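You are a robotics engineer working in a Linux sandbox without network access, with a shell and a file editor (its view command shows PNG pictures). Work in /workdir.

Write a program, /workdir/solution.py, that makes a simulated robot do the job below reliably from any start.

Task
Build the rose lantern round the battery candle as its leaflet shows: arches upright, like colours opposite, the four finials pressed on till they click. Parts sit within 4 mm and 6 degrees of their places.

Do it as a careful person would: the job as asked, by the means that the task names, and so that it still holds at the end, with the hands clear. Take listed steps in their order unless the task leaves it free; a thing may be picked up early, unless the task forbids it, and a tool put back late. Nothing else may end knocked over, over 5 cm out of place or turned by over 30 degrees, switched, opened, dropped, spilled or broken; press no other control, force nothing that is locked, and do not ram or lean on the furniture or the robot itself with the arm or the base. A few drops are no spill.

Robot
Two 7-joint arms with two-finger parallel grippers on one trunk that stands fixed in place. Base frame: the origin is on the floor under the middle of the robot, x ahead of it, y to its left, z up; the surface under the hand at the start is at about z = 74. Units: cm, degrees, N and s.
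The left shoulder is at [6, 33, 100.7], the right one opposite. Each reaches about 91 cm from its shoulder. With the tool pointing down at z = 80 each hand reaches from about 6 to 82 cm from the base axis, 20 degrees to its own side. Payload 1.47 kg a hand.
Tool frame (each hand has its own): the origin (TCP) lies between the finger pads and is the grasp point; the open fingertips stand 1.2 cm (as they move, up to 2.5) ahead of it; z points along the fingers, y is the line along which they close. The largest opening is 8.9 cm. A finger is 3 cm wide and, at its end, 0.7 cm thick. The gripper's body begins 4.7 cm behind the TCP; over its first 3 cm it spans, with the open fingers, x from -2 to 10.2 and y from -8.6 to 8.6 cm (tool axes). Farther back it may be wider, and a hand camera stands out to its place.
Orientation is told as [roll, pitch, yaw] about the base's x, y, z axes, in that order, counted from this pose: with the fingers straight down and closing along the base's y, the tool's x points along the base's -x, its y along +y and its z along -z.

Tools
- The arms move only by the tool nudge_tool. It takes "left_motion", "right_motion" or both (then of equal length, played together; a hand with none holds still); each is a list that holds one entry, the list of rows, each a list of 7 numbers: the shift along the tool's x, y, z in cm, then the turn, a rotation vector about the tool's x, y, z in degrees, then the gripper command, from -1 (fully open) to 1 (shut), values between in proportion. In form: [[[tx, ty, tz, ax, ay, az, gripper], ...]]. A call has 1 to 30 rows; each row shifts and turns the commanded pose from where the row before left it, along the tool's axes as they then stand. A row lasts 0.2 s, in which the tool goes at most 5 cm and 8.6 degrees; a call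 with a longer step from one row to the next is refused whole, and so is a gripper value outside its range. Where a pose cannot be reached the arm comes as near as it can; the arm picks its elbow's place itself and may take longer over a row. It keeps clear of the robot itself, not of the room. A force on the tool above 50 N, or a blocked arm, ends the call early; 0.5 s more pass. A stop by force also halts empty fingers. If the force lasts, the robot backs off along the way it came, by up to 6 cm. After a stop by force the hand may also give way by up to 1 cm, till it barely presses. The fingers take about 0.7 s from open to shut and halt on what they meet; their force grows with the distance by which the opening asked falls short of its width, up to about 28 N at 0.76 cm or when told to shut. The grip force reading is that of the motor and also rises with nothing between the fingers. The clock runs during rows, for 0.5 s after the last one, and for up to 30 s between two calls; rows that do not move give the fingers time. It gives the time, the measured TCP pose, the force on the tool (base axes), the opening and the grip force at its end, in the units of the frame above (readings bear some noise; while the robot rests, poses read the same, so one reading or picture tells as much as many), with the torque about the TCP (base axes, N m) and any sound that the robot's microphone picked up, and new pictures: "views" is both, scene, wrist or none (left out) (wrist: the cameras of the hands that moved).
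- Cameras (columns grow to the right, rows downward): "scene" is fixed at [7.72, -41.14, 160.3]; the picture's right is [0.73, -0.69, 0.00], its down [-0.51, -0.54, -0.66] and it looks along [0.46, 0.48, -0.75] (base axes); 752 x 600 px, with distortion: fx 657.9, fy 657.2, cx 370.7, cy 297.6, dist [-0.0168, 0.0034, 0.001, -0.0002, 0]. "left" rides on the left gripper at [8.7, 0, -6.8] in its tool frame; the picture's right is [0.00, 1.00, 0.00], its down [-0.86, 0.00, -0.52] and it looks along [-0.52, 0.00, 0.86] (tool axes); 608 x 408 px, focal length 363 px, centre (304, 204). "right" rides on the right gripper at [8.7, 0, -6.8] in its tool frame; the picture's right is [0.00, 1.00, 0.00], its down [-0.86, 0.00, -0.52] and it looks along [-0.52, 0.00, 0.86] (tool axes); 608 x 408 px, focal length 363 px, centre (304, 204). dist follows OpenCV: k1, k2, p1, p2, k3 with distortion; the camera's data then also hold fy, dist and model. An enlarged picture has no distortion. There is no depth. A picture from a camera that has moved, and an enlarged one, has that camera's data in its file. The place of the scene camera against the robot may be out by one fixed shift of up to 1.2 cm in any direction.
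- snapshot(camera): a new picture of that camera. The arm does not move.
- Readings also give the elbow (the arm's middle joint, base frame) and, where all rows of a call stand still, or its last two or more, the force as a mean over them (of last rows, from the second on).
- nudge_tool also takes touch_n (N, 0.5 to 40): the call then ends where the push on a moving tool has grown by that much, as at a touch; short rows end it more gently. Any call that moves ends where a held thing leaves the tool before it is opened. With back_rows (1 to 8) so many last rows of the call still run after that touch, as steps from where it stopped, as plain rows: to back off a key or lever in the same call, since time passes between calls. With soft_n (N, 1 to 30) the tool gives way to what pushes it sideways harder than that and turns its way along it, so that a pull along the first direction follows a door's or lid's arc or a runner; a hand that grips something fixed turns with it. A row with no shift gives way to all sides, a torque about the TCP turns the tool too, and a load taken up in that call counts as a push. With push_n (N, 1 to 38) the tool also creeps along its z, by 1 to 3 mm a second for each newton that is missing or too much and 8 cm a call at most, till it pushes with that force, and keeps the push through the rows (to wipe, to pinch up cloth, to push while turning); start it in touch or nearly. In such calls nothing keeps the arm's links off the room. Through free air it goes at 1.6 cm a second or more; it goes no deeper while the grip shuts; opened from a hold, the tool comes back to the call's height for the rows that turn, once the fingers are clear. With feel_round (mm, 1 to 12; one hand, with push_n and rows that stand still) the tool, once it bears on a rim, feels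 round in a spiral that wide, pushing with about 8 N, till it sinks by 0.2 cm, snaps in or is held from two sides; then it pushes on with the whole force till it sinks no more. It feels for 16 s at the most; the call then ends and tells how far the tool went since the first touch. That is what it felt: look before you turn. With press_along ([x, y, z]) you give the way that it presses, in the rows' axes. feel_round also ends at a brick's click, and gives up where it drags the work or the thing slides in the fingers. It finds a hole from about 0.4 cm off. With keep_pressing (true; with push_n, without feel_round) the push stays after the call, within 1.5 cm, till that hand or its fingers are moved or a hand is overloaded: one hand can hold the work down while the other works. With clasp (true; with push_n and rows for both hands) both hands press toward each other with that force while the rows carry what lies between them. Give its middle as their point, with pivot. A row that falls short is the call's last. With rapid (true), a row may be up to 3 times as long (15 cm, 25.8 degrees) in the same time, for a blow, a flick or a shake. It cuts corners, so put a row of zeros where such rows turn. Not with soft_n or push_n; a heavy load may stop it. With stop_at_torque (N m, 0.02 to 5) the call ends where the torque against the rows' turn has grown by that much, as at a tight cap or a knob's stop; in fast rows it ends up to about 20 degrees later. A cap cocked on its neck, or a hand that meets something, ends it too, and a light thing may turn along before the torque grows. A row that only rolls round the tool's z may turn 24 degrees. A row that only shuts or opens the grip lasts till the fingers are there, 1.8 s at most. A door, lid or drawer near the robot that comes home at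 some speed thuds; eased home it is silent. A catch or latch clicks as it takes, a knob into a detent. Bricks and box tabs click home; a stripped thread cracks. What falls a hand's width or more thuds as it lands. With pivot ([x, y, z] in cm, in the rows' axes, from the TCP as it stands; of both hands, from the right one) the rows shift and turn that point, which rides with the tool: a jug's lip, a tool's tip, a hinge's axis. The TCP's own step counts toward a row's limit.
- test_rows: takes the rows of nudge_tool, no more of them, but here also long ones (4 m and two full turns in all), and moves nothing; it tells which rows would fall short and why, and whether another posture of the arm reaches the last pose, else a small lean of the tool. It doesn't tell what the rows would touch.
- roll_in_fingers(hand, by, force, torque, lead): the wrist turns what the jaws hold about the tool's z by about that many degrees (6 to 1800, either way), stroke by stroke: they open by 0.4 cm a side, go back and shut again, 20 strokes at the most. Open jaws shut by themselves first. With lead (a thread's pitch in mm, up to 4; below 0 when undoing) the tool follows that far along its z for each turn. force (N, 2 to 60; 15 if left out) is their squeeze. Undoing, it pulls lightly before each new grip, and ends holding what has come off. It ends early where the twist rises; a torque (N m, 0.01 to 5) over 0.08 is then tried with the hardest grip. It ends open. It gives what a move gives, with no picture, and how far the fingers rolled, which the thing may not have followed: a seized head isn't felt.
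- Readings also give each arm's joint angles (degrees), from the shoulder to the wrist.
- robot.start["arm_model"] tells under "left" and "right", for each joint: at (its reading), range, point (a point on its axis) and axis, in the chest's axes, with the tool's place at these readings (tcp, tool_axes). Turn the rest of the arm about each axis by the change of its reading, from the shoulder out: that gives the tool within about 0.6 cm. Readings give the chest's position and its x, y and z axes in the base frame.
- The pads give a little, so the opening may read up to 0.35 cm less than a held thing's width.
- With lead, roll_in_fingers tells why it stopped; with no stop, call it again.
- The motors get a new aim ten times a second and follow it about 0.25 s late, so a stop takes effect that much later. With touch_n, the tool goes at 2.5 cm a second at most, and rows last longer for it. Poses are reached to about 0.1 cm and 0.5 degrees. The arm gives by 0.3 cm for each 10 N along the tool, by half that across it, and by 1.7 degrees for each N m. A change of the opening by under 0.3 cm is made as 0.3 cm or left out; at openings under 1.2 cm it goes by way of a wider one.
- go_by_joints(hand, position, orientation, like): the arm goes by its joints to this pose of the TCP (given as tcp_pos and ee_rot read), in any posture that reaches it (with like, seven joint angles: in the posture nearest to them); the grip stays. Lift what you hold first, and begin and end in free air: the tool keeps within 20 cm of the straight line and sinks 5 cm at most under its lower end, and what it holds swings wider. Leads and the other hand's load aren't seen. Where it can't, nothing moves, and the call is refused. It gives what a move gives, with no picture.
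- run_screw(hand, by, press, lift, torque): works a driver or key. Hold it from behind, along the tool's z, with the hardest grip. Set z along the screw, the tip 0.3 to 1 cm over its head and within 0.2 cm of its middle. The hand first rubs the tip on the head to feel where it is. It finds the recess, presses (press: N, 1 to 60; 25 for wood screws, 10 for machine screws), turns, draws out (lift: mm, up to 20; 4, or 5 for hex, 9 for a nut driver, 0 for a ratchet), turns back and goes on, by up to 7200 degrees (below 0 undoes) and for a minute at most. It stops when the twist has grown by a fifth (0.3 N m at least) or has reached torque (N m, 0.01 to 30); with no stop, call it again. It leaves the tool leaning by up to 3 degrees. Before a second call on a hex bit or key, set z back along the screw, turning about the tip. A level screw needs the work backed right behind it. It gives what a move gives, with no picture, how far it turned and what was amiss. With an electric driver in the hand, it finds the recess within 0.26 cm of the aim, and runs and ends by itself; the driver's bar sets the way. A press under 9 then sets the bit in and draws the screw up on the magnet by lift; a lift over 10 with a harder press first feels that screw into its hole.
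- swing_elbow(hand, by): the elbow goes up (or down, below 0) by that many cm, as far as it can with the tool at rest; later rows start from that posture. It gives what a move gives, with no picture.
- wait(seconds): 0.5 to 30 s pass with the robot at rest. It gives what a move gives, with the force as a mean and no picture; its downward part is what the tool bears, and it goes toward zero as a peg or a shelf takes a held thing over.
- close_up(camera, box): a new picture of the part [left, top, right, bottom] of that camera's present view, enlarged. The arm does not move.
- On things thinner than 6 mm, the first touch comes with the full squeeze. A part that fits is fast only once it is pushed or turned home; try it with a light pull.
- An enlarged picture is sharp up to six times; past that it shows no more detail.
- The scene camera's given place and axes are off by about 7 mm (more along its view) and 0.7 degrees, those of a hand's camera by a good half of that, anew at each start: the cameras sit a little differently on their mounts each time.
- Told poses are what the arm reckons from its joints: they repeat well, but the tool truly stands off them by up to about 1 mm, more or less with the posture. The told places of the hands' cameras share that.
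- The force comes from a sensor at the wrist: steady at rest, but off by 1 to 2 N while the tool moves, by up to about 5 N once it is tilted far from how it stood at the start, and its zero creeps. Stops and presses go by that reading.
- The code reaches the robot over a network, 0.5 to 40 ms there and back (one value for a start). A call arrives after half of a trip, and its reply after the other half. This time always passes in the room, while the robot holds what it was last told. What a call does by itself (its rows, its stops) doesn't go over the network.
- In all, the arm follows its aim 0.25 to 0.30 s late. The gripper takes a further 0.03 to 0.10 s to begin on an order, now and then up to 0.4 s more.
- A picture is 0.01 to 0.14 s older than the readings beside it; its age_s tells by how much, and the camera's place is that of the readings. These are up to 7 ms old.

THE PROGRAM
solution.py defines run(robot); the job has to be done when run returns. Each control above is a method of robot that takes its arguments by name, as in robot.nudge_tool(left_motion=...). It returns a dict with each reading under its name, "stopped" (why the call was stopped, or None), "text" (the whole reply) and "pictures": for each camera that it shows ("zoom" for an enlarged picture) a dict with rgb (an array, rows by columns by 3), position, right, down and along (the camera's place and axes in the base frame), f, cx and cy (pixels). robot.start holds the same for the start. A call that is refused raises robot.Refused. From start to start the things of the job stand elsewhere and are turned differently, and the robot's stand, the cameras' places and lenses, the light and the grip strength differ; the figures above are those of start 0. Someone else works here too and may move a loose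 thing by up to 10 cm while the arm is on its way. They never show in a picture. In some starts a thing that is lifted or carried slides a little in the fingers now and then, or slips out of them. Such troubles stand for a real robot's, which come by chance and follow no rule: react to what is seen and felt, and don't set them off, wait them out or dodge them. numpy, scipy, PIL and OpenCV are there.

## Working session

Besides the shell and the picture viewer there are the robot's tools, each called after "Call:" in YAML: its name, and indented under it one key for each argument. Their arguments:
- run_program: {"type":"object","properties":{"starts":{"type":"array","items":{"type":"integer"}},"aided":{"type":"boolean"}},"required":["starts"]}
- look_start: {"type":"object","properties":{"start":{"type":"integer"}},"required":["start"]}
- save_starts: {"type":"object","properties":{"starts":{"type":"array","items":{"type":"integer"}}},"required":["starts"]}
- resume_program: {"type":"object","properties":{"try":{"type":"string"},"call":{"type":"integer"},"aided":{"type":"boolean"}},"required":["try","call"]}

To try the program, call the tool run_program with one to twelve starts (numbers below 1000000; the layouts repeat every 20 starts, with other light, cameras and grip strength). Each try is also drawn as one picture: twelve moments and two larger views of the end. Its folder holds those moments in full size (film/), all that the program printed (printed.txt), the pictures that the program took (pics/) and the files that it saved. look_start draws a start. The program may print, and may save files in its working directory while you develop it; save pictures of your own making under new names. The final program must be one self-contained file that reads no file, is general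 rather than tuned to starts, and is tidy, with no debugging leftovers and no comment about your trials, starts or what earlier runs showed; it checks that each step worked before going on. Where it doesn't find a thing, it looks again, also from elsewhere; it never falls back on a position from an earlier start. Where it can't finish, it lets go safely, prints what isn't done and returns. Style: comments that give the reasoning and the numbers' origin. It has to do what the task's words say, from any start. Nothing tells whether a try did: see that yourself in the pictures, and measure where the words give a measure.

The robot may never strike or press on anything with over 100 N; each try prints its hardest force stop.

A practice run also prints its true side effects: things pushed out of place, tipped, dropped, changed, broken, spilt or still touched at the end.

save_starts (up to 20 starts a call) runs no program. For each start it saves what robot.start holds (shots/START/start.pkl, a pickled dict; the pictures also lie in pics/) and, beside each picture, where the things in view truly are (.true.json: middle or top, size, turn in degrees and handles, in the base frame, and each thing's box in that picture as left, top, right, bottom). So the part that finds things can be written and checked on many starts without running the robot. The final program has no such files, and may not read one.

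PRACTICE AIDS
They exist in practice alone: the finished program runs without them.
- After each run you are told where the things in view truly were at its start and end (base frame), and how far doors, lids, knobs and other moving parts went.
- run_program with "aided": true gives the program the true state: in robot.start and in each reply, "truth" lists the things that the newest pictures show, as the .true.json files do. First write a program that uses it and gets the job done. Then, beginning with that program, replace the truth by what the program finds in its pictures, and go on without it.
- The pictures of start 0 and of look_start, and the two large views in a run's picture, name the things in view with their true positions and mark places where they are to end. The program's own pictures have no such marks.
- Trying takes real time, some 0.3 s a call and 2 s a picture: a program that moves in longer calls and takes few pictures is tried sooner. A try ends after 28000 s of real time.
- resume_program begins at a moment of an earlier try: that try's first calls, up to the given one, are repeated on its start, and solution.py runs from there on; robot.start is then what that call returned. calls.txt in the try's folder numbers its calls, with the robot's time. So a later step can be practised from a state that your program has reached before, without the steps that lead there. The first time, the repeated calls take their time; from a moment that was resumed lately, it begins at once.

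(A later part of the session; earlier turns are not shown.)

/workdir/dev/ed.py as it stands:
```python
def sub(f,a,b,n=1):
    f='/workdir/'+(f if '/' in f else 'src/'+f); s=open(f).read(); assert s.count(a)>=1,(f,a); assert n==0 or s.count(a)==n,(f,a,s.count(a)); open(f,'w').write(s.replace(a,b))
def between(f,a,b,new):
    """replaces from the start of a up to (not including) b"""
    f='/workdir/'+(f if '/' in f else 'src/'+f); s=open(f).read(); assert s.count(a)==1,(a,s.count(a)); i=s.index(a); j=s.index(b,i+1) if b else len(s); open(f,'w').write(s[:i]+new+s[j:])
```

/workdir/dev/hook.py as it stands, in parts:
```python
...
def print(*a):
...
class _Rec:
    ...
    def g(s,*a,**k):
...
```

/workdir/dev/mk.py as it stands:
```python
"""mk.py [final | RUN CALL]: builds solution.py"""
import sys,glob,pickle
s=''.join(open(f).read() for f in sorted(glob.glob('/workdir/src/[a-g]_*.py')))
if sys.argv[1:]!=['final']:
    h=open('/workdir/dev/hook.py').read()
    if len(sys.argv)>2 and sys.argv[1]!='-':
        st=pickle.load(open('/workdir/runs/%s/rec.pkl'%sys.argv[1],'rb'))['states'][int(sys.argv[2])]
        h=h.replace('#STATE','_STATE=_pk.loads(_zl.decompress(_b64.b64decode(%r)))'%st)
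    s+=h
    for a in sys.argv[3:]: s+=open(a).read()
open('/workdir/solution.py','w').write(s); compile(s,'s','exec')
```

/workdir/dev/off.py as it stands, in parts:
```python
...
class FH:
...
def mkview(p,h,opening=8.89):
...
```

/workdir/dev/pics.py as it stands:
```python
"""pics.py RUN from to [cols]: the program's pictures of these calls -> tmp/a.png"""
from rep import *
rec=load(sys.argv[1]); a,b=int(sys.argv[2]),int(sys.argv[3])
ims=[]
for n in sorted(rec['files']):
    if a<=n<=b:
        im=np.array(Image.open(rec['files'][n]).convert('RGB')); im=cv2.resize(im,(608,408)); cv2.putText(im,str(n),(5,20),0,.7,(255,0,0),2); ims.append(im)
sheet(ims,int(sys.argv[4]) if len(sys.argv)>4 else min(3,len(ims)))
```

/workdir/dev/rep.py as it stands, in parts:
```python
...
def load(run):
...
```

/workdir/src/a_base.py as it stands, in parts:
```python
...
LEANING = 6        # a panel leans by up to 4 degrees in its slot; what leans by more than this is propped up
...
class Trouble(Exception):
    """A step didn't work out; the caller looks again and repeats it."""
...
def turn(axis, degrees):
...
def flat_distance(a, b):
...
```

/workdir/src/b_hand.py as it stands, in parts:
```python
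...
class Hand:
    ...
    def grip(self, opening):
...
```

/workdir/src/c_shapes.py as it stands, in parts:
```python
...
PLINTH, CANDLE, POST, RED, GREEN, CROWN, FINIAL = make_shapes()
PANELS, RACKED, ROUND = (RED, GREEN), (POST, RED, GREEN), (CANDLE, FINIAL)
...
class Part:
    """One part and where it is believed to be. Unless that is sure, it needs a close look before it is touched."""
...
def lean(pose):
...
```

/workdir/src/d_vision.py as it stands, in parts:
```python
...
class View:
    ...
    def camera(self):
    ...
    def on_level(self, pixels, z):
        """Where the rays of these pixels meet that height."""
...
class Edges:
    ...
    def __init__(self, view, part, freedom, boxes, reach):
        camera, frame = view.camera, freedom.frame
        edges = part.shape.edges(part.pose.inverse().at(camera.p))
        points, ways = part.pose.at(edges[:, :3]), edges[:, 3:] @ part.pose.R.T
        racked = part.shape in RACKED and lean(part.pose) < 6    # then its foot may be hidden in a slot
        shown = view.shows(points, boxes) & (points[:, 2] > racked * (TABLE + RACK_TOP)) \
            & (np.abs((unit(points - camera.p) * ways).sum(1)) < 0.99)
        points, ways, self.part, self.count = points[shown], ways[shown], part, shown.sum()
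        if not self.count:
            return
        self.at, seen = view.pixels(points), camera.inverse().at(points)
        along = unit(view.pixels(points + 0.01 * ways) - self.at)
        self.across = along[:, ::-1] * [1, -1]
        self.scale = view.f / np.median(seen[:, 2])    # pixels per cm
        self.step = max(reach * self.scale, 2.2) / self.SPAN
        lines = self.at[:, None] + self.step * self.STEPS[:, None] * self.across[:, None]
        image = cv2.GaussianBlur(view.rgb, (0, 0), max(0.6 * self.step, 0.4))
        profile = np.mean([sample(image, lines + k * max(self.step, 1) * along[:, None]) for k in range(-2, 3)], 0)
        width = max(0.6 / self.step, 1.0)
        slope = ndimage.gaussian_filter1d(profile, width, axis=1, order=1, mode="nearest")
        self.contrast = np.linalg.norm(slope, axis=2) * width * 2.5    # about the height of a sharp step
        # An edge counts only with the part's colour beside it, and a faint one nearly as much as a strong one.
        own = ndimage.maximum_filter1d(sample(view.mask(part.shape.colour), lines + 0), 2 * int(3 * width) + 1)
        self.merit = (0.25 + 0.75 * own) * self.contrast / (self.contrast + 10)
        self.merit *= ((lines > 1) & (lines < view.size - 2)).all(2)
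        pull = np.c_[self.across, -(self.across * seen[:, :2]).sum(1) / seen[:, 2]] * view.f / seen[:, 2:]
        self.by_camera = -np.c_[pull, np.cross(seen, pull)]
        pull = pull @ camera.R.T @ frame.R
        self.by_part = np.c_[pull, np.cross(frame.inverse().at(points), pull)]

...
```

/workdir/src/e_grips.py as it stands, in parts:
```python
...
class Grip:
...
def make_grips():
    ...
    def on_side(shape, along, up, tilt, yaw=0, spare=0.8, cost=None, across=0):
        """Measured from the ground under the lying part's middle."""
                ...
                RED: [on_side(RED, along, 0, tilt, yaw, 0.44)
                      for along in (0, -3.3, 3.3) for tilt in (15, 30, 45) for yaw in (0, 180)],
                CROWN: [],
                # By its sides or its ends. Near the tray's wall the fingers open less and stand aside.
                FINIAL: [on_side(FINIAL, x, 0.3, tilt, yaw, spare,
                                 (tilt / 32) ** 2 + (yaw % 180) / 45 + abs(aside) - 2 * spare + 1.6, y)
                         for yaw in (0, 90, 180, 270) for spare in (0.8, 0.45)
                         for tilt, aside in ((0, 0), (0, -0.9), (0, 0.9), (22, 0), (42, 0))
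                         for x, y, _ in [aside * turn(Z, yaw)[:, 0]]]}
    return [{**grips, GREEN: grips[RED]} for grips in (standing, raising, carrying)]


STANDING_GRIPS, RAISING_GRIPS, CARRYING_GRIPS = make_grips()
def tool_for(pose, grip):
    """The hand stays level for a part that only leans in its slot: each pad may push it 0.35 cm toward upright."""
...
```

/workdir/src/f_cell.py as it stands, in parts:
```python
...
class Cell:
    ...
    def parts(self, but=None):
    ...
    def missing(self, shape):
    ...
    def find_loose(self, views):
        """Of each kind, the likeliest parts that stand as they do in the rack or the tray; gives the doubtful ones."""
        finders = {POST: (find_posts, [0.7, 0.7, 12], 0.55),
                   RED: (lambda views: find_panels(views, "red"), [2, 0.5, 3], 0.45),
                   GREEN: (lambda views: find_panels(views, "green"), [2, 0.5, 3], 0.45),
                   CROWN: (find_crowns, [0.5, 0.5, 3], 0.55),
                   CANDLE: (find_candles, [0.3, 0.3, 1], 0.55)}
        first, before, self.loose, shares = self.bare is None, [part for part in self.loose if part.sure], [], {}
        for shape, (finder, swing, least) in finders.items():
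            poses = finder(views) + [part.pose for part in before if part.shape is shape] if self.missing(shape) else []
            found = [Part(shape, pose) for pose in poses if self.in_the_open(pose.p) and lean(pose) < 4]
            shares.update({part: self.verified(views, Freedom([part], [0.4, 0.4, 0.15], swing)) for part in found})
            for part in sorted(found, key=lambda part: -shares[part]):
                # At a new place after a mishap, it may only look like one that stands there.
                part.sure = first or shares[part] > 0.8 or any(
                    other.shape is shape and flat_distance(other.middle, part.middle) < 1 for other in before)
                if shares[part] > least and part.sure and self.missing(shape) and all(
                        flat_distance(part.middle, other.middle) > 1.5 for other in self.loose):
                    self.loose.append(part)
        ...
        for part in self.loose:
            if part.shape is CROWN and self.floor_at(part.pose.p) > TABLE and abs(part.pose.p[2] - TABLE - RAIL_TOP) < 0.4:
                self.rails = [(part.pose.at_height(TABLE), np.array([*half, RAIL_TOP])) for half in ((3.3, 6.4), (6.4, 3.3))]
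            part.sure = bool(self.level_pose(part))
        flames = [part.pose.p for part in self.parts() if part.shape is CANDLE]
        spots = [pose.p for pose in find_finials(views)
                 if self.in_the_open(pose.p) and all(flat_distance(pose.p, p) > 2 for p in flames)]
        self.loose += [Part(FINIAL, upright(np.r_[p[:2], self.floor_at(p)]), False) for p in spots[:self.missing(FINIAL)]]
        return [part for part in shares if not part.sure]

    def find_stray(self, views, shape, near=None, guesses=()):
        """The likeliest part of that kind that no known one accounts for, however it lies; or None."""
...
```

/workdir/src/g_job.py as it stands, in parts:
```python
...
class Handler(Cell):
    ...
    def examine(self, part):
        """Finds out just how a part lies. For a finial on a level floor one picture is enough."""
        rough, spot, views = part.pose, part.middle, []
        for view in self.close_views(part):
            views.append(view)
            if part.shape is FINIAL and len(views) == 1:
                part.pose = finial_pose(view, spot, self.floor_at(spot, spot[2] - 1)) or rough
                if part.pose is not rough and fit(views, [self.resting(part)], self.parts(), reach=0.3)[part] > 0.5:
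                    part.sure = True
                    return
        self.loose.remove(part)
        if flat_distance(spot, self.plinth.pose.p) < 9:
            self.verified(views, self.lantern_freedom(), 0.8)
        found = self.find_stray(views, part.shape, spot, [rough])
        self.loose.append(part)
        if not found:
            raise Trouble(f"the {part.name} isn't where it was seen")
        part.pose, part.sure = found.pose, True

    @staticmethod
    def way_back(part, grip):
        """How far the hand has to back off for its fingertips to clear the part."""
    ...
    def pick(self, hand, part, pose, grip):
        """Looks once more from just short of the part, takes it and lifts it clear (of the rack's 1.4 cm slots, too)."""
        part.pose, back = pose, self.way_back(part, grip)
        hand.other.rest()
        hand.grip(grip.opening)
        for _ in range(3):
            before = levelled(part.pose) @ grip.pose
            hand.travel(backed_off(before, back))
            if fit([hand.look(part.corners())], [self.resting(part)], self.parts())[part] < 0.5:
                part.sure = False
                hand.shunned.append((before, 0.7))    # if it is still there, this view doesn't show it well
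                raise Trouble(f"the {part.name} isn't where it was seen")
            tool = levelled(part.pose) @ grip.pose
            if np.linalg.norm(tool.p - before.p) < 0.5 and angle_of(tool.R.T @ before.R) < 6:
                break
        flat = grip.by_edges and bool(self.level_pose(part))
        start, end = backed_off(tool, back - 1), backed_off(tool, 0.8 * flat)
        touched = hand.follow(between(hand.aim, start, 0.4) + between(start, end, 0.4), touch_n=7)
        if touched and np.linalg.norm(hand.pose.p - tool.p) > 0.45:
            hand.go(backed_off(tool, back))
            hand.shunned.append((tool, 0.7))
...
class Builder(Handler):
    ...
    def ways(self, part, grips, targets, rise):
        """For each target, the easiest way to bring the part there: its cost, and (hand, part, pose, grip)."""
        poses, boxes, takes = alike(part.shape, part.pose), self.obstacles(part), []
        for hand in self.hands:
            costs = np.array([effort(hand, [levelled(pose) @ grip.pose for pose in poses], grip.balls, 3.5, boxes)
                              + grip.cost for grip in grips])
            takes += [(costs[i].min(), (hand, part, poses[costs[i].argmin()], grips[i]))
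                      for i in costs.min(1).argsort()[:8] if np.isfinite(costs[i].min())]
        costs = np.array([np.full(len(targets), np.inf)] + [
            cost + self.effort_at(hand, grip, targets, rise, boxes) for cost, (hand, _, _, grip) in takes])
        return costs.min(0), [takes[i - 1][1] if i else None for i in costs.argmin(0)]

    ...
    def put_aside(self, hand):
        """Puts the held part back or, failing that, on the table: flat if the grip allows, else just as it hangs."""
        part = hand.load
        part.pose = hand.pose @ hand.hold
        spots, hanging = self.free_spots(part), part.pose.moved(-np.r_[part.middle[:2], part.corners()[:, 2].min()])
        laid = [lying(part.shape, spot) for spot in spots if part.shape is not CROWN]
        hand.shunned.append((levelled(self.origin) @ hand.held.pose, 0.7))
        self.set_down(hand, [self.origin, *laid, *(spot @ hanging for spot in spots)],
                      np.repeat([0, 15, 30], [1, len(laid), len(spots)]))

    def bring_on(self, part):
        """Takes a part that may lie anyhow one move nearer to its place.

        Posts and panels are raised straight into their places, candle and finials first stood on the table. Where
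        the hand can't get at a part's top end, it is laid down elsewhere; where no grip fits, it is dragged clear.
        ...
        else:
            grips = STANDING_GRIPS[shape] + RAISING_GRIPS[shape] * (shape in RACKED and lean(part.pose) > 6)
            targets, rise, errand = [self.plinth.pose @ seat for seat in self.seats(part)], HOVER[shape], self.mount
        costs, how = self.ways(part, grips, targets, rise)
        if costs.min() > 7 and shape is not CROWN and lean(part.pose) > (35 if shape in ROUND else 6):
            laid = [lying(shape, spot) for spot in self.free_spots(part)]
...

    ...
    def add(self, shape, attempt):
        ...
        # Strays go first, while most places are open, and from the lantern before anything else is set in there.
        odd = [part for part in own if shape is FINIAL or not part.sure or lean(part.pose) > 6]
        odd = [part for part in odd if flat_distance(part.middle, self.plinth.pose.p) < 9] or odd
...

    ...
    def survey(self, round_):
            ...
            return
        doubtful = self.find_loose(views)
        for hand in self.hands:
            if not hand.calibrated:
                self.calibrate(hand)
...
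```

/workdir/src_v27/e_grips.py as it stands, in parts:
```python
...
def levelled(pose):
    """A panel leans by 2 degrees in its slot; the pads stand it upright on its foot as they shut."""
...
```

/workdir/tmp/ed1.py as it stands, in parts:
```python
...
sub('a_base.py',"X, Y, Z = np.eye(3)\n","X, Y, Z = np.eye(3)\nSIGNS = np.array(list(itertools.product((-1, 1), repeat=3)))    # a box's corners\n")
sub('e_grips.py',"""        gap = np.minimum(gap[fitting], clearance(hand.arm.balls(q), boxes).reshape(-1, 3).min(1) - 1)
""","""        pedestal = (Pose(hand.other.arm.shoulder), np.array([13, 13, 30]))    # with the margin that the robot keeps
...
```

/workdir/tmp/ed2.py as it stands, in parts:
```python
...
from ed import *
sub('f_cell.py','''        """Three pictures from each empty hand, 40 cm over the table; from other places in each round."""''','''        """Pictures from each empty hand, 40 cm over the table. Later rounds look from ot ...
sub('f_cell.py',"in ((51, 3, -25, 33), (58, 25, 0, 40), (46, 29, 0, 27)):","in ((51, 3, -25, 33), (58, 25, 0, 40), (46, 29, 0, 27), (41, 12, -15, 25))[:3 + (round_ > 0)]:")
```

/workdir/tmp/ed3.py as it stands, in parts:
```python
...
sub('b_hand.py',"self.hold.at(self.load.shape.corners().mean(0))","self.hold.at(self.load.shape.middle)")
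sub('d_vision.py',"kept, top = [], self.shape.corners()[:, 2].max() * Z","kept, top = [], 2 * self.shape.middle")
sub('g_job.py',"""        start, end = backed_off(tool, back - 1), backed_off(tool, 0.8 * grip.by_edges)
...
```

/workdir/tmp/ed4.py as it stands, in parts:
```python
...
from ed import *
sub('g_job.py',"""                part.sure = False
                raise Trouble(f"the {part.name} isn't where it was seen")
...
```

```bash
cd /workdir && python - <<'E'
import sys; sys.path.insert(0,'dev')
from ed import *
sub('d_vision.py','lean(part.pose) < 6 ','lean(part.pose) < LEANING ')
sub('f_cell.py','lean(pose) < 4]','lean(pose) < LEANING]')
sub('f_cell.py','return [part for part in shares if not part.sure]','return [part for part in shares if part not in self.loose or not part.sure]')
sub('g_job.py','before = levelled(part.pose) @ grip.pose','before = tool_for(part.pose, grip)')
sub('g_job.py','tool = levelled(part.pose) @ grip.pose','tool = tool_for(part.pose, grip)')
sub('g_job.py','[levelled(pose) @ grip.pose for pose in poses]','[tool_for(pose, grip) for pose in poses]')
sub('g_job.py','(levelled(self.origin) @ hand.held.pose, 0.7)','(tool_for(self.origin, hand.held), 0.7)')
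sub('g_job.py','RACKED and lean(part.pose) > 6)','RACKED and lean(part.pose) > LEANING)')
sub('g_job.py','(35 if shape in ROUND else 6)','(35 if shape in ROUND else LEANING)')
sub('g_job.py','or lean(part.pose) > 6]','or lean(part.pose) > LEANING]')
# examine
sub('g_job.py','''reach=0.3)[part] > 0.5:
                    part.sure = True''','''reach=0.3)[part] > 0.68:
                    part.sure = True''')
sub('g_job.py','''        self.loose.append(part)
        if not found:
            raise Trouble(f"the {part.name} isn't where it was seen")
        part.pose, part.sure = found.pose, True
''','''        if not found:
            raise Trouble(f"the {part.name} isn't where it was seen")
        part.pose, part.sure = found.pose, True
        self.loose.append(part)
''')
sub('g_job.py','found = self.find_stray(views, part.shape, spot, [rough])','found = self.find_stray(views, part.shape, spot, [rough, part.pose])')
# ghosts
sub('g_job.py','''        doubtful = self.find_loose(views)
        for hand in self.hands:
            if not hand.calibrated:''','''        before = self.loose
        doubtful = self.find_loose(views)
        for hand in self.hands:
            if not hand.calibrated:''')
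sub('g_job.py','''                self.loose.append(part)

    def build(self):''','''                self.loose.append(part)
        for part in before:    # what isn't seen may be hidden: it counts as there until a close look tells otherwise
            if self.missing(part.shape) and all(flat_distance(part.middle, other.middle) > 1.5
                                                for other in self.parts() if other.shape is part.shape):
                self.loose.append(Part(part.shape, part.pose, False))

    def build(self):''')
# finial on its head
sub('e_grips.py','''                         for x, y, _ in [aside * turn(Z, yaw)[:, 0]]]}
''','''                         for x, y, _ in [aside * turn(Z, yaw)[:, 0]]]}
    for shape, along in ((CANDLE, -0.9), (FINIAL, -0.25)):    # one that has come to rest on its head is laid down
        carrying[shape] += [on_side(shape, along, 0.15, 60, 180, cost=4)]
''')
E
grep -n "def on_side" -A8 src/e_grips.py; sed -n 1,60p dev/st.py
```

```text
47:    def on_side(shape, along, up, tilt, yaw=0, spare=0.8, cost=None, across=0):
48-        """Measured from the ground under the lying part's middle."""
49-        width = PANEL_WIDE if shape in PANELS else FINIAL_LONG if yaw % 180 else shape.grip
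50-        return low_grip(np.array([along, across, up]), tilt, width, yaw, lying(shape, Pose(0 * Z)).inverse(), spare, cost)
51-
52-    # The hand leans over the part's top end and swings through a right angle. The flatter it starts, the steeper it ends.
53-    swings = ((60, 0, 0), (45, 0, 0.5), (30, 0, 2), (-35, 180, 2))
54-    raising = {CANDLE: [on_side(CANDLE, 0, 0.3, 60, cost=0)],
55-               POST: [on_side(POST, along, 0.3, tilt, yaw, cost=cost + abs(along - 3.2) / 3)
"""loads a saved state of a run into the planning harness"""
import sys; sys.path.insert(0,'/workdir/dev')
import plan; from plan import *
import zlib,base64
P=plan._pr
def state(run,call):
    rec=pickle.load(open('/workdir/runs/%s/rec.pkl'%run,'rb')); st=pickle.loads(zlib.decompress(base64.b64decode(rec['states'][call])))
    r=Rob(0); r.start['arm_model']=st['arm_model']; r.start.update(st.get('chest',{})); s=Builder(r); by={v:k for k,v in NAMES.items()}
    for h,d in zip(s.hands,st['hands']): h.aim=Pose(*d['aim']); h.calibrated=True; h.follow([h.aim]); h.grip(d['asked'])
    s.scenery=[(Pose(*p),h) for p,h in st['scenery']]; s.floors=[(Pose(*p),h) for p,h in st['floors']]; s.rails=[(Pose(*p),h) for p,h in st['rails']]; s.bare=st['bare']/np.float32(255)
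    s.plinth=Part(PLINTH,Pose(*st['plinth'])); s.rack_at=st['rack_at']; s.loose=[Part(by[n],Pose(*p),u) for (n,p),u in zip(st['loose'],st['sure'])]
    s.mounted={Part(by[n],Pose(*p)):Pose(*t) for n,p,t in st['mounted']}
    return s
def why(hand,tools,balls,rise,boxes):
    poses = tools + [backed_off(tool, 4.5) for tool in tools] + [tool.moved(rise * Z) for tool in tools]
    q, strain = hand.arm.solve(poses)
    g=np.array([clearance(carried(balls, poses), [b]) for b in boxes]); ga=clearance(hand.arm.balls(q), boxes) - 1
    n=len(tools)
    return ' | '.join('%4.1f J4 %3d gap %5.2f b%d arm %4.1f'%x for x in zip(strain.reshape(3,n).max(0), np.degrees(q[:,3]).reshape(3,n).min(0), g.min(0).reshape(3,n).min(0), g.reshape(len(boxes),3,n).min(1).argmin(0), ga.reshape(3,n).min(0)))
def ideal(job):
    def look_round(r):
        for h in job.hands:
            if not h.load: h.other.rest(); h.grip(FULL_OPEN); h.travel(Pose([41,12*h.sign,104],tool_axes(180-15*h.sign,25)))
    job.find_stray=lambda v,sh,near=None,g=():Part(sh,g[0]) if g else None; job.verified=lambda *a:1
    job.look_round,job.find_plinth,job.find_loose=look_round,lambda v:0,lambda v:[]
    bare=job.bare; plan.level_map=lambda *a:bare
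    plan.finial_pose=lambda v,spot,fl:min((p for p in job.loose if p.shape is FINIAL),key=lambda p:flat_distance(p.middle,spot)).pose
def one(job,shape):
    """adds one part of that kind"""
    LOG.clear(); t=time.time(); n=len(job.mounted)
    for a in range(6):
        try: job.add(shape,a)
        except Trouble as e: LOG.append('!'+str(e))
        if len(job.mounted)>n: break
    return '%s %ds %s'%('ok' if len(job.mounted)>n else 'FAILED',time.time()-t,' '.join(LOG))
if __name__=='__main__':
    for a in sys.argv[1:]:
        run,_,n=a.partition(':'); rec=pickle.load(open('/workdir/runs/%s/rec.pkl'%run,'rb')); n=int(n or max(rec['states']))
        job=state(run,n); ideal(job); shape=job.to_do()[0]
        last=[r for r in rec['strays'] if r['n']>=n]
        P(run,n,NAMES[shape],[(p.middle.round(1),round(lean(p.pose))) for p in job.loose if p.shape is shape and not p.sure],one(job,shape),flush=True)
```

```bash
cd /workdir && python - <<'E'
import sys; sys.path.insert(0,'dev')
from ed import *
sub('e_grips.py','''    for shape, along in ((CANDLE, -0.9), (FINIAL, -0.25)):    # one that has come to rest on its head is laid down
        carrying[shape] += [on_side(shape, along, 0.15, 60, 180, cost=4)]
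''','''    carrying[FINIAL].append(on_side(FINIAL, -0.25, 0.15, 60, 180, cost=3))    # it can also come to rest on its head
''')
E
python dev/mk.py 032_start9 680 && sed -n 262,292p runs/032_start9/log.txt | cut -c1-220
```

```text
   [630] at [ 0.09  0.09 -0.09] rot [ 0.2 -0.8 -0. ] F [-0.6 -0.7 12.5] w 1.63
   [631] nudge_tool  {'heard': 'snap'}
   [631] at [ 0.05  0.03 -0.2 ] rot [ 0.3 -1.   0.1] F [-0.8 -0.4 15.8] w 1.63
   [635] fit plinth 76/32/32/0/93/84/43/0/39/62/90 [-0.03 -0.04 -0.02] [-0.  -0.1  0.2] | finial 85 [-0.02  0.07  0.03] [-0.2 -0.1 -0. ]
   mounted finial [-0.03  0.01  0.04] lean 0.3
== [635] t=1323.4 add finial
   [639] fit finial 92 [ 0.03  0.02 -0.01] [0.  0.1 2. ]
   [639] examined finial(66.0,-45.9,75.2|L90 h1) true err [ 0.07 -0.1   0.04] tilt 92
   [639] DRAG finial(66.0,-45.9,75.2|L90 h1)
   [643] nudge_tool stopped in row 30 (right hand): TOUCH 
   [643] at [-1.16 -0.85  3.26] rot [-151.4  -62.5  -40.4] F [-0.7 -0.3  0. ] w 0.0
   [644] at [0.14 3.79 0.59] rot [-0.2 -0.4 -0.1] F [-1.5 -1.1  7.8] w 0.0
   [649] fit finial 92 [ 0.04 -0.02 -0.01] [ 0.  -0.  -3.8]
   [649] examined finial(66.6,-42.7,75.2|L89 h-3) true err [ 0.03 -0.07  0.04] tilt 90
   pick right finial(66.6,-42.7,75.2|L89 h-3) tool yaw 86 tilt 0 C10
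   [654] fit finial 67 [ 0.  0. -0.] [ 0.   0.  -0.1]
   [655] at [ 0.2  -0.02  0.31] rot [-0.3 -0.2  0.1] F [-0.2 -0.6  4.4] w 4.16
   [656] at [ 0.22 -0.07  0.49] rot [-0.3 -0.3  0.1] F [-0.1 -1.   6.1] w 2.48
   [658] nudge_tool stopped in row 1 (right hand): the held thing left the tool; the commanded pose is now the measured one 
   [658] trouble in travel: the finial slipped out of the fingers
Looking again: the finial slipped out of the fingers.
   [680] stray finial None 15+-58 18+-73 14+-74 14+-58 
   [680] found plinth(70.2,-14.1,75.2|78) finial?(67.6,-42.8,75.7|0) finial?(73.4,-40.8,75.7|0)
== [680] t=1409.3 add finial
   [682] fit finial 60 [0.18 0.07 0.  ] [0. 0. 0.]
   [682] examined finial(67.2,-42.1,75.7|0) true err [0.27 0.14 0.05] tilt 157
   pick right finial(67.2,-42.1,75.7|0) tool yaw -89 tilt 16 S1
   [687] fit finial 48 [0.39 0.16 0.  ] [ 0. -0.  0.]
   [687] trouble in pick: the finial isn't where it was seen
Looking again: the finial isn't where it was seen.
   [708] stray finial None 9+-64 16+-74 20+-75 21+-65 
```

Call:
resume_program:
  try: "032_start9"
  call: 680
  aided: true

```text
start 9: the program ran to its end; ended at 2509 s after 464 calls; force stops 0; side effects: lamp finial2 on the floor; picture: runs/033_start9/film.png
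truly, at the start (base frame, cm): lantern plinth middle [70.1, -14.1, 75.2], turned 78.0 degrees; grooved post middle [60.0, 2.0, 81.3], turned -90.0 degrees; red window panel middle [60.2, 12.0, 79.5], turned -90.0 degrees; grooved post middle [65.0, 2.0, 81.3], turned -90.0 degrees; green window panel middle [65.2, 12.0, 79.5], turned -90.0 degrees; grooved post middle [70.0, 2.0, 81.3], turned -90.0 degrees; red window panel middle [70.2, 12.0, 79.5], turned -90.0 degrees; grooved post middle [75.0, 2.0, 81.3], turned -90.0 degrees; green window panel middle [75.2, 12.0, 79.5], turned -90.0 degrees; lantern crown middle [72.0, -31.8, 75.6], turned -90.0 degrees; battery candle middle [78.3, -44.6, 76.3], turned -147.0 degrees; finial middle [63.3, -26.2, 75.2], turned -125.0 degrees; finial middle [73.0, -42.8, 75.2], turned 15.0 degrees; finial middle [65.6, -45.0, 75.2], turned 46.0 degrees; finial middle [64.5, -41.6, 75.2], turned 26.0 degrees; lantern parts tray middle [68.0, -35.3, 74.6], turned -90.0 degrees
truly, at the end (base frame, cm): lantern plinth middle [70.1, -14.1, 75.2], turned 78.0 degrees; grooved post middle [73.6, -19.4, 81.5], turned 78.0 degrees; red window panel middle [65.8, -13.1, 81.3], turned -101.0 degrees; grooved post middle [64.8, -17.5, 81.5], turned 78.0 degrees; green window panel middle [69.2, -18.4, 81.3], turned 168.0 degrees; grooved post middle [75.4, -10.6, 81.5], turned -102.0 degrees; red window panel middle [74.6, -15.0, 81.3], turned -102.0 degrees; grooved post middle [66.6, -8.7, 81.5], turned -101.0 degrees; green window panel middle [71.1, -9.7, 81.3], turned 168.0 degrees; lantern crown middle [70.1, -14.0, 86.8], turned -102.0 degrees; finial middle [64.8, -17.5, 88.5], turned 101.0 degrees; finial middle [73.6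, -19.4, 88.5], turned 63.0 degrees; finial middle [31.9, -56.5, 0.8], turned 159.0 degrees; finial middle [66.6, -8.7, 88.5], turned 35.0 degrees
[1144] Not done: finial.
```

```bash
cd /workdir && cut -c1-200 runs/033_start9/log.txt | head -70
```

```text
== [680] t=1429.8 add candle
   [680] trouble in add: no candle is to be seen
Looking again: no candle is to be seen.
   [700] stray finial None 16+-66 14+-74 18+-75 18+-62 
   [700] found plinth(70.1,-14.1,75.2|78) finial?(74.0,-40.6,75.7|0) finial?(40.7,-5.5,75.2|0) finial?(67.6,-42.8,75.7|0)
== [700] t=1455.3 add finial
   [704] fit finial 94 [-0.02  0.01  0.  ] [-0.   0.   0.3]
   [704] examined finial(40.5,-5.4,74.9|L90 h130) true err [-0.05 -0.08  0.05] tilt 90
   pick right finial(40.5,-5.4,74.9|L90 h130) tool yaw -229 tilt 60 R0
   [710] fit finial 94 [ 0.01  0.01 -0.  ] [-0.  -0.  -0.2]
   [711] at [-0.03 -0.04 -0.04] rot [-0.2 -0.   0. ] F [-0.5 -0.1 -0.8] w 3.29
   [712] at [-0.03 -0.03 -0.04] rot [-0.2 -0.   0. ] F [-0.4 -0.3 -0.8] w 1.68
   [718] nudge_tool stopped in row 13 (right hand): TOUCH 
   [718] at [ 0.05 -0.05  0.23] rot [-0.1 -0.   0. ] F [-0.3  0.3  0.1] w 1.68
   [725] fit finial 85 [-0.   -0.02  0.  ] [0. 0. 0.]
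   [725] examined finial(50.4,-8.0,75.3|0) true err [ 0.01 -0.01  0.05] tilt 0
   pick right finial(50.4,-8.0,75.3|0) tool yaw -149 tilt 0 S0
   [730] fit finial 83 [-0.01  0.1  -0.  ] [0. 0. 0.]
   [731] at [-0.01 -0.05 -0.08] rot [-0.1 -0.  -0.1] F [-0.1 -0.2 -0.1] w 3.29
   [732] at [-0.01 -0.05 -0.07] rot [-0.1 -0.  -0.1] F [-0.4  0.1 -0.3] w 1.68
   [736] fit plinth 46/76/69/87/0/37/84/0/18/26/85/88 [ 0.08 -0.02  0.03] [-0.2 -0.1  0. ] | finial 91 [-0.01  0.06  0.04] [ 0.  -0.4  0. ]
   [738] fit plinth 29/66/43/87/0/26/83/0/21/25/84/90 [-0.04 -0.01  0.04] [-0.2 -0.1  0. ] | finial 87 [-0.    0.04 -0.  ] [-0.2  0.1  0. ]
   [741] nudge_tool stopped in row 11 (right hand): TOUCH 
   [741] at [0.08 0.02 0.09] rot [-0.  -0.1  0. ] F [-0.5 -0.3  0.8] w 1.68
   [742] at [ 0.02 -0.03 -0.03] rot [ 0.1 -0.3  0. ] F [-0.4 -0.4  5.2] w 1.68
   [743] at [ 0.06  0.05 -0.04] rot [ 0.1 -0.6 -0. ] F [-1.  -0.9  9.3] w 1.68
   [744] at [ 0.19  0.08 -0.08] rot [ 0.3 -0.9  0. ] F [-0.7 -0.3 12.8] w 1.68
   [745] nudge_tool  {'heard': 'snap'}
   [745] at [ 0.07  0.03 -0.26] rot [ 0.3 -1.1  0.1] F [-1.  -0.3 15.6] w 1.68
   [749] fit plinth 25/76/40/87/0/42/79/0/21/37/81/84 [-0.01 -0.03  0.03] [-0.2 -0.2 -0. ] | finial 79 [-0.05  0.06 -0.03] [ 0.1 -0.3  0. ]
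   mounted finial [-0.05  0.03 -0.  ] lean 0.1
== [749] t=1562.4 add finial
   [759] stray finial None 0+0 0+0 0+-79 0+0 
   [759] trouble in examine: the finial isn't where it was seen
Looking again: the finial isn't where it was seen.
   [779] stray finial None 13+-58 11+-60 9+-58 
   [779] found plinth(70.2,-14.1,75.2|78) finial?(74.0,-40.7,75.7|0)
== [779] t=1623.4 add finial
   [782] fit finial 54 [-0.1  -0.02 -0.  ] [0.  0.  1.1]
   [786] stray finial finial?(73.9,-40.6,75.2|L156 h25) 44+40 44+48 42+54 33+42 true err [-0.06 -0.08 -0.  ] tilt 90
   [786] examined finial(73.9,-40.6,75.2|L156 h25) true err [-0.06 -0.08 -0.  ] tilt 90
   [786] DRAG finial(73.9,-40.6,75.2|L156 h25)
   [791] nudge_tool stopped in row 30 (right hand): TOUCH 
   [791] at [-0.71 -0.11  3.46] rot [178.5  -0.   23.3] F [ 0.  -0.1 -0.2] w 0.0
   [792] at [ 4.03 -0.01  0.44] rot [-0.  -0.1  0. ] F [-3.   0.   6.2] w 0.0
   [796] fit finial 89 [ 0.05 -0.02 -0.01] [ 0.   0.  -3.5]
   [796] examined finial(78.0,-40.7,75.2|L90 h16) true err [ 0.04 -0.09  0.04] tilt 90
   pick right finial(78.0,-40.7,75.2|L90 h16) tool yaw -163 tilt 21 C23
   [800] fit finial 78 [-0.03  0.   -0.  ] [ 0.  -0.  -0.4]
   [801] at [0.02 0.02 0.02] rot [ 0.1  0.  -0.1] F [-0.3 -0.4 -0.9] w 3.29
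   [802] at [0.02 0.02 0.04] rot [ 0.1  0.  -0.1] F [-0.3 -0.6 -0.4] w 1.63
   [808] nudge_tool stopped in row 16 (right hand): TOUCH 
   [808] at [-0.04 -0.03 -0.03] rot [-0.2 -0.   0.2] F [-0.1 -0.3 -0.6] w 1.63
   [818] stray finial None 0+0 0+0 0+-81 0+0 
   [818] trouble in examine: the finial isn't where it was seen
Looking again: the finial isn't where it was seen.
   [839] stray finial None 18+-58 11+-74 14+-58 
   [839] found plinth(70.2,-14.2,75.2|78) finial?(47.6,-7.6,75.2|0)
== [839] t=1783.5 add finial
   [843] fit finial 94 [ 0.04 -0.01  0.  ] [-0.  -0.   0.3]
   [843] examined finial(47.5,-7.8,74.9|L89 h-69) true err [-0.06 -0.06  0.05] tilt 90
   pick right finial(47.5,-7.8,74.9|L89 h-69) tool yaw -69 tilt 59 R0
   [849] fit finial 94 [ 0.18  0.08 -0.01] [ 0.  -0.   0.1]
   [850] at [-0.08  0.02 -0.05] rot [ 0.  0. -0.] F [-0.5 -0.3 -0.4] w 3.29
   [851] at [-0.05 -0.02  0.04] rot [ 0.  0. -0.] F [-0.3 -0.2 -0.1] w 1.63
   [854] REFUSED go_by_joints it found no way there; nothing moved
   [858] nudge_tool stopped in row 13 (right hand): TOUCH 
   [858] at [0.02 0.01 0.24] rot [-0.  -0.1  0. ] F [-0.1  0.   0. ] w 1.63
   [865] fit finial 84 [ 0.01 -0.01  0.  ] [ 0. -0. -0.]
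   [865] examined finial(37.7,-9.8,75.3|0) true err [-0.08  0.01  0.05] tilt 0
```

```bash
cd /workdir && sed -n '70,200p' runs/033_start9/log.txt | grep -v "] at \|nudge_tool" | cut -c1-160 | head -50; grep -E "^(75[0-9]|81[0-9]) " runs/033_start9/calls.txt | cut -c1-150; python dev/pics.py 033_start9 750 759 3
```

```text
   [865] examined finial(37.7,-9.8,75.3|0) true err [-0.08  0.01  0.05] tilt 0
   pick right finial(37.7,-9.8,75.3|0) tool yaw -209 tilt 16 S1
   [870] fit finial 83 [-0.09  0.02  0.  ] [-0.  0. -0.]
   [877] fit plinth 77/0/0/87/91/23/38/3/0/0/54/93/0 [0.04 0.11 0.01] [ 0.  -0.  -0.3] | finial 84 [-0.03  0.07 -0.  ] [-0.5 -0.3 -0. ]
   [877] fit plinth 77/0/0/87/91/23/38/3/0/0/54/93/0 [0.03 0.12 0.01] [ 0.  -0.  -0.3] | finial 86 [-0.1   0.07  0.03] [-0.5  0.1 -0. ]
   [879] fit plinth 80/0/0/74/93/18/52/3/0/0/46/89/0 [-0.04 -0.02  0.04] [-0.  -0.1 -0.1] | finial 82 [-0.01  0.01 -0.02] [-0.1  0.1 -0. ]
   [879] fit plinth 80/0/0/75/93/18/52/3/0/0/46/89/0 [-0.04 -0.02  0.04] [-0.  -0.1 -0.1] | finial 84 [-0.05  0.01 -0.  ] [-0.1  0.6 -0. ]
   [879] fit plinth 80/0/0/75/93/18/52/3/0/0/46/89/0 [-0.04 -0.02  0.03] [-0.  -0.1 -0.1] | finial 84 [ 0.01  0.01 -0.66] [-0.2  2.1 -0. ]
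   [879] fit plinth 80/0/0/84/93/18/52/3/0/0/48/89/0 [-0.04 -0.02  0.04] [-0.  -0.1 -0.1] | finial 44 [0.01 0.02 0.02] [-0.3 -0.5 -0. ]
   [879] fit plinth 80/0/0/84/93/18/52/3/0/0/47/89/0 [-0.04 -0.02  0.04] [-0.  -0.1 -0.1] | finial 62 [-0.25  0.01 -0.07] [-0.3 -1.7 -0. ]
   [890] fit plinth 82/8/0/84/91/28/41/0/0/0/78/85/0 [-0.04 -0.01  0.01] [-0.1  0.   0.1] | finial 82 [-0.04  0.03  0.03] [ 0.1  0.1 -0. ]
   mounted finial [-0.04  0.01  0.05] lean 0.1
== [890] t=1902.5 add finial
   [890] trouble in add: no finial is to be seen
Looking again: no finial is to be seen.
   [910] stray finial None 13+-66 19+-67 
   [910] found plinth(70.2,-14.2,75.2|78) 
== [910] t=1932.1 add finial
   [910] trouble in add: no finial is to be seen
Looking again: no finial is to be seen.
   [928] stray finial None 11+-64 17+-62 
   [928] found plinth(70.1,-14.1,75.2|78) 
== [928] t=1971.3 add finial
   [928] trouble in add: no finial is to be seen
Looking again: no finial is to be seen.
   [946] found plinth(70.2,-14.1,75.2|78) finial?(81.2,-19.5,75.2|0)
== [946] t=2016.8 add finial
   [955] stray finial None 0+0 0+-81 0+0 
   [955] trouble in examine: the finial isn't where it was seen
Looking again: the finial isn't where it was seen.
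   [976] found plinth(70.2,-14.1,75.2|78) finial?(78.6,-18.2,75.2|0)
== [976] t=2081.0 add finial
   [983] stray finial None 0+0 0+-81 0+0 
   [983] trouble in examine: the finial isn't where it was seen
Looking again: the finial isn't where it was seen.
   [1003] stray finial None 17+-68 20+-66 
   [1003] found plinth(70.2,-14.1,75.2|78) 
== [1003] t=2141.0 add finial
   [1003] trouble in add: no finial is to be seen
Looking again: no finial is to be seen.
   [1021] stray finial None 16+-66 21+-67 
   [1021] found plinth(70.1,-14.1,75.2|78) 
== [1021] t=2193.1 add finial
   [1021] trouble in add: no finial is to be seen
Looking again: no finial is to be seen.
   [1039] found plinth(70.2,-14.1,75.2|78) finial?(81.1,-19.6,75.2|0)
== [1039] t=2244.2 add finial
   [1048] stray finial None 0+0 0+-81 0+0 
   [1048] trouble in examine: the finial isn't where it was seen
Looking again: the finial isn't where it was seen.
750 1564.4 s nudge_tool
751 1567.4 s go_by_joints
752 1570.4 s nudge_tool
753 1570.5 s close_up
754 1575.4 s go_by_joints
755 1576.4 s nudge_tool
756 1576.4 s close_up
757 1578.0 s nudge_tool
758 1584.0 s go_by_joints
759 1584.1 s close_up
810 1722.8 s nudge_tool
811 1725.3 s nudge_tool
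812 1728.3 s go_by_joints
813 1731.2 s go_by_joints
814 1731.2 s close_up
815 1735.9 s go_by_joints
816 1736.0 s close_up
817 1742.0 s go_by_joints
818 1742.1 s close_up
819 1751.0 s nudge_tool
```

View /workdir/tmp/a.png

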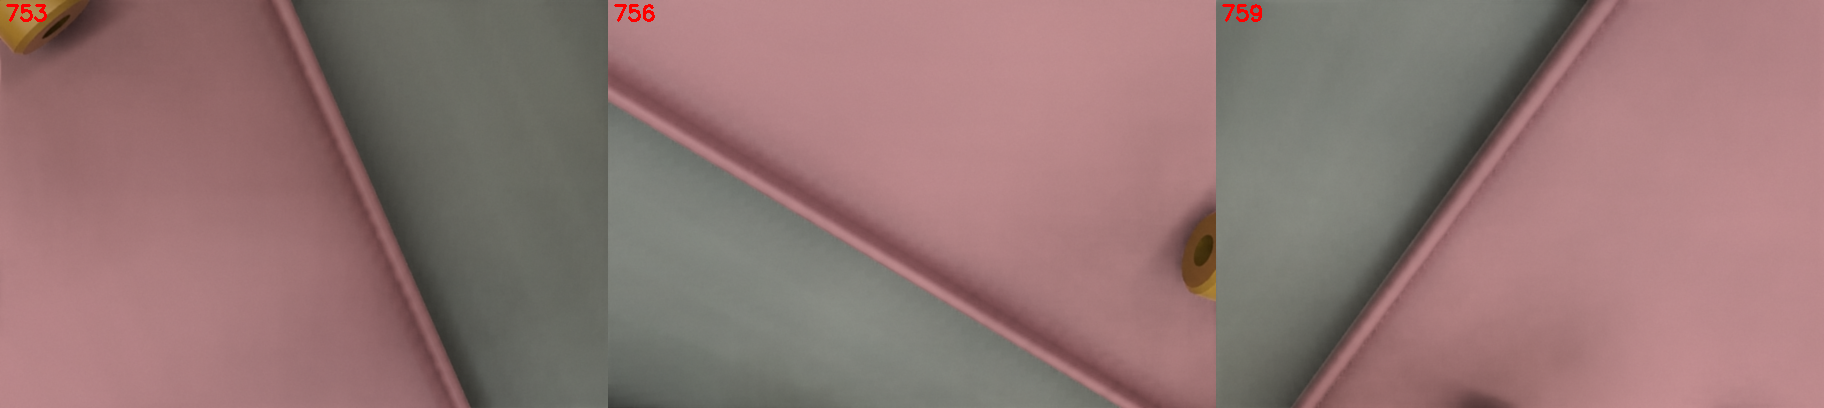

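```bash
cd /workdir && cat > tmp/q.py <<'E'
import sys; sys.path.insert(0,'/workdir/dev')
from rep import *
rec=load('033_start9')
for r in rec['strays']:
    if r['n'] in(759,818):
        print(r['n'],r['near'],[g[0].round(1) for g in r['guesses']],[(t['name'],t.get('centre'),t.get('tilt')) for t in r['truth'] if 'finial' in t['name']])
        for v in r['views']:
            h=FH(v['side']); h.mount=v['mount']; w=mkview(pic(rec['files'][v['n']]),h); print(v['n'],w.on_level(np.array([304.,204]),75.2).round(1),w.camera.p.round(1))
E
python tmp/q.py; python dev/pics.py 033_start9 814 818 3; cat dev/pics.py
```

```text
759 [ 67.625 -42.75   75.65 ] [array([ 67.6, -42.8,  74.4]), array([ 67.6, -42.8,  74.4])] [('finial', [64.9, -17.5, 88.5], 1), ('finial', [74.0, -40.5, 75.2], 90), ('finial', [31.9, -56.5, 0.8], 90), ('finial', [66.6, -8.7, 88.5], 0)]
753 [ 67.8 -42.9  75.2] [ 70.8 -44.7  91. ]
756 [ 67.4 -42.7  75.2] [ 63.9 -36.4  89.4]
759 [ 67.5 -43.1  75.2] [ 61.2 -46.6  89.5]
818 [45.70714822 -0.28896486 74.82582479] [array([45.1,  0.8, 74.8]), array([45.1,  0.8, 74.8])] [('finial', [64.9, -17.5, 88.5], 1), ('finial', [47.6, -7.7, 74.8], 90), ('finial', [31.9, -56.5, 0.8], 90), ('finial', [66.6, -8.7, 88.5], 0)]
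814 [45.7 -0.1 75.2] [47.3 -3.1 91.2]
816 [45.7 -0.1 75.2] [45.8  7.1 89.8]
818 [45.8 -0.4 75.2] [39.4 -4.  89.8]
"""pics.py RUN from to [cols]: the program's pictures of these calls -> tmp/a.png"""
from rep import *
rec=load(sys.argv[1]); a,b=int(sys.argv[2]),int(sys.argv[3])
ims=[]
for n in sorted(rec['files']):
    if a<=n<=b:
        im=np.array(Image.open(rec['files'][n]).convert('RGB')); im=cv2.resize(im,(608,408)); cv2.putText(im,str(n),(5,20),0,.7,(255,0,0),2); ims.append(im)
sheet(ims,int(sys.argv[4]) if len(sys.argv)>4 else min(3,len(ims)))
```

View /workdir/tmp/a.png

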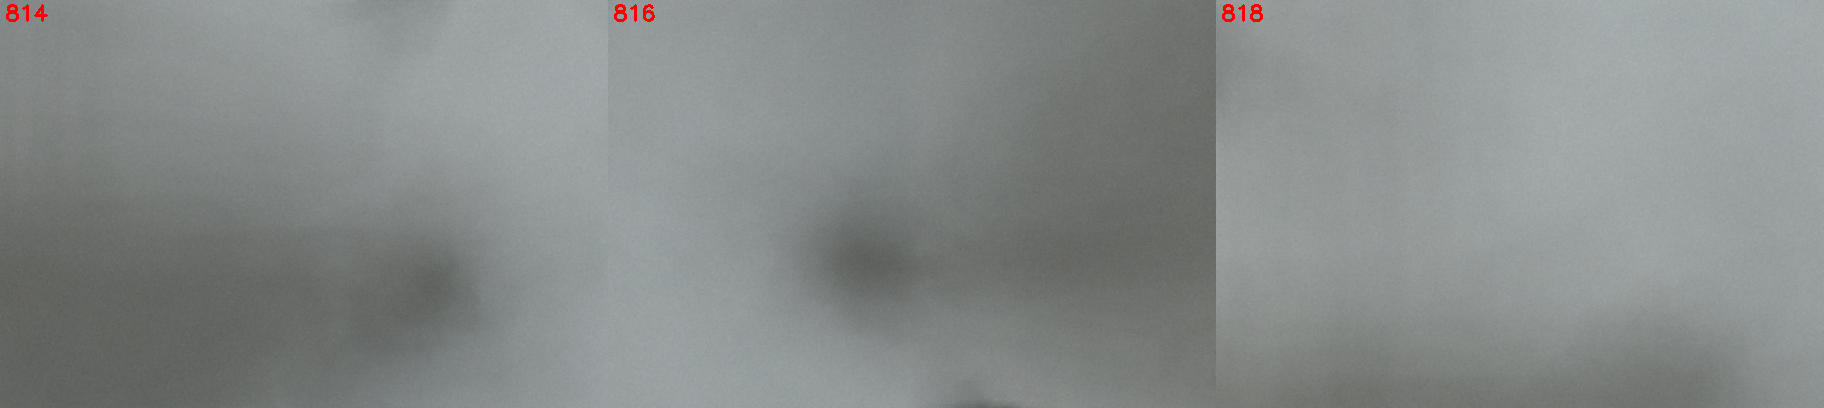

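```bash
cd /workdir && python dev/rep.py 033_start9 782 && cp tmp/a.png tmp/b.png && python dev/pics.py 033_start9 782 786 3 && python -c "
from PIL import Image
a,b=Image.open('tmp/a.png'),Image.open('tmp/b.png'); c=Image.new('RGB',(a.width,a.height+b.height)); c.paste(a,(0,0)); c.paste(b,(0,a.height)); c.save('tmp/a.png')"
```

```text
[782] finial 54 [-0.1  -0.02 -0.  ] [0.  0.  1.1]
```

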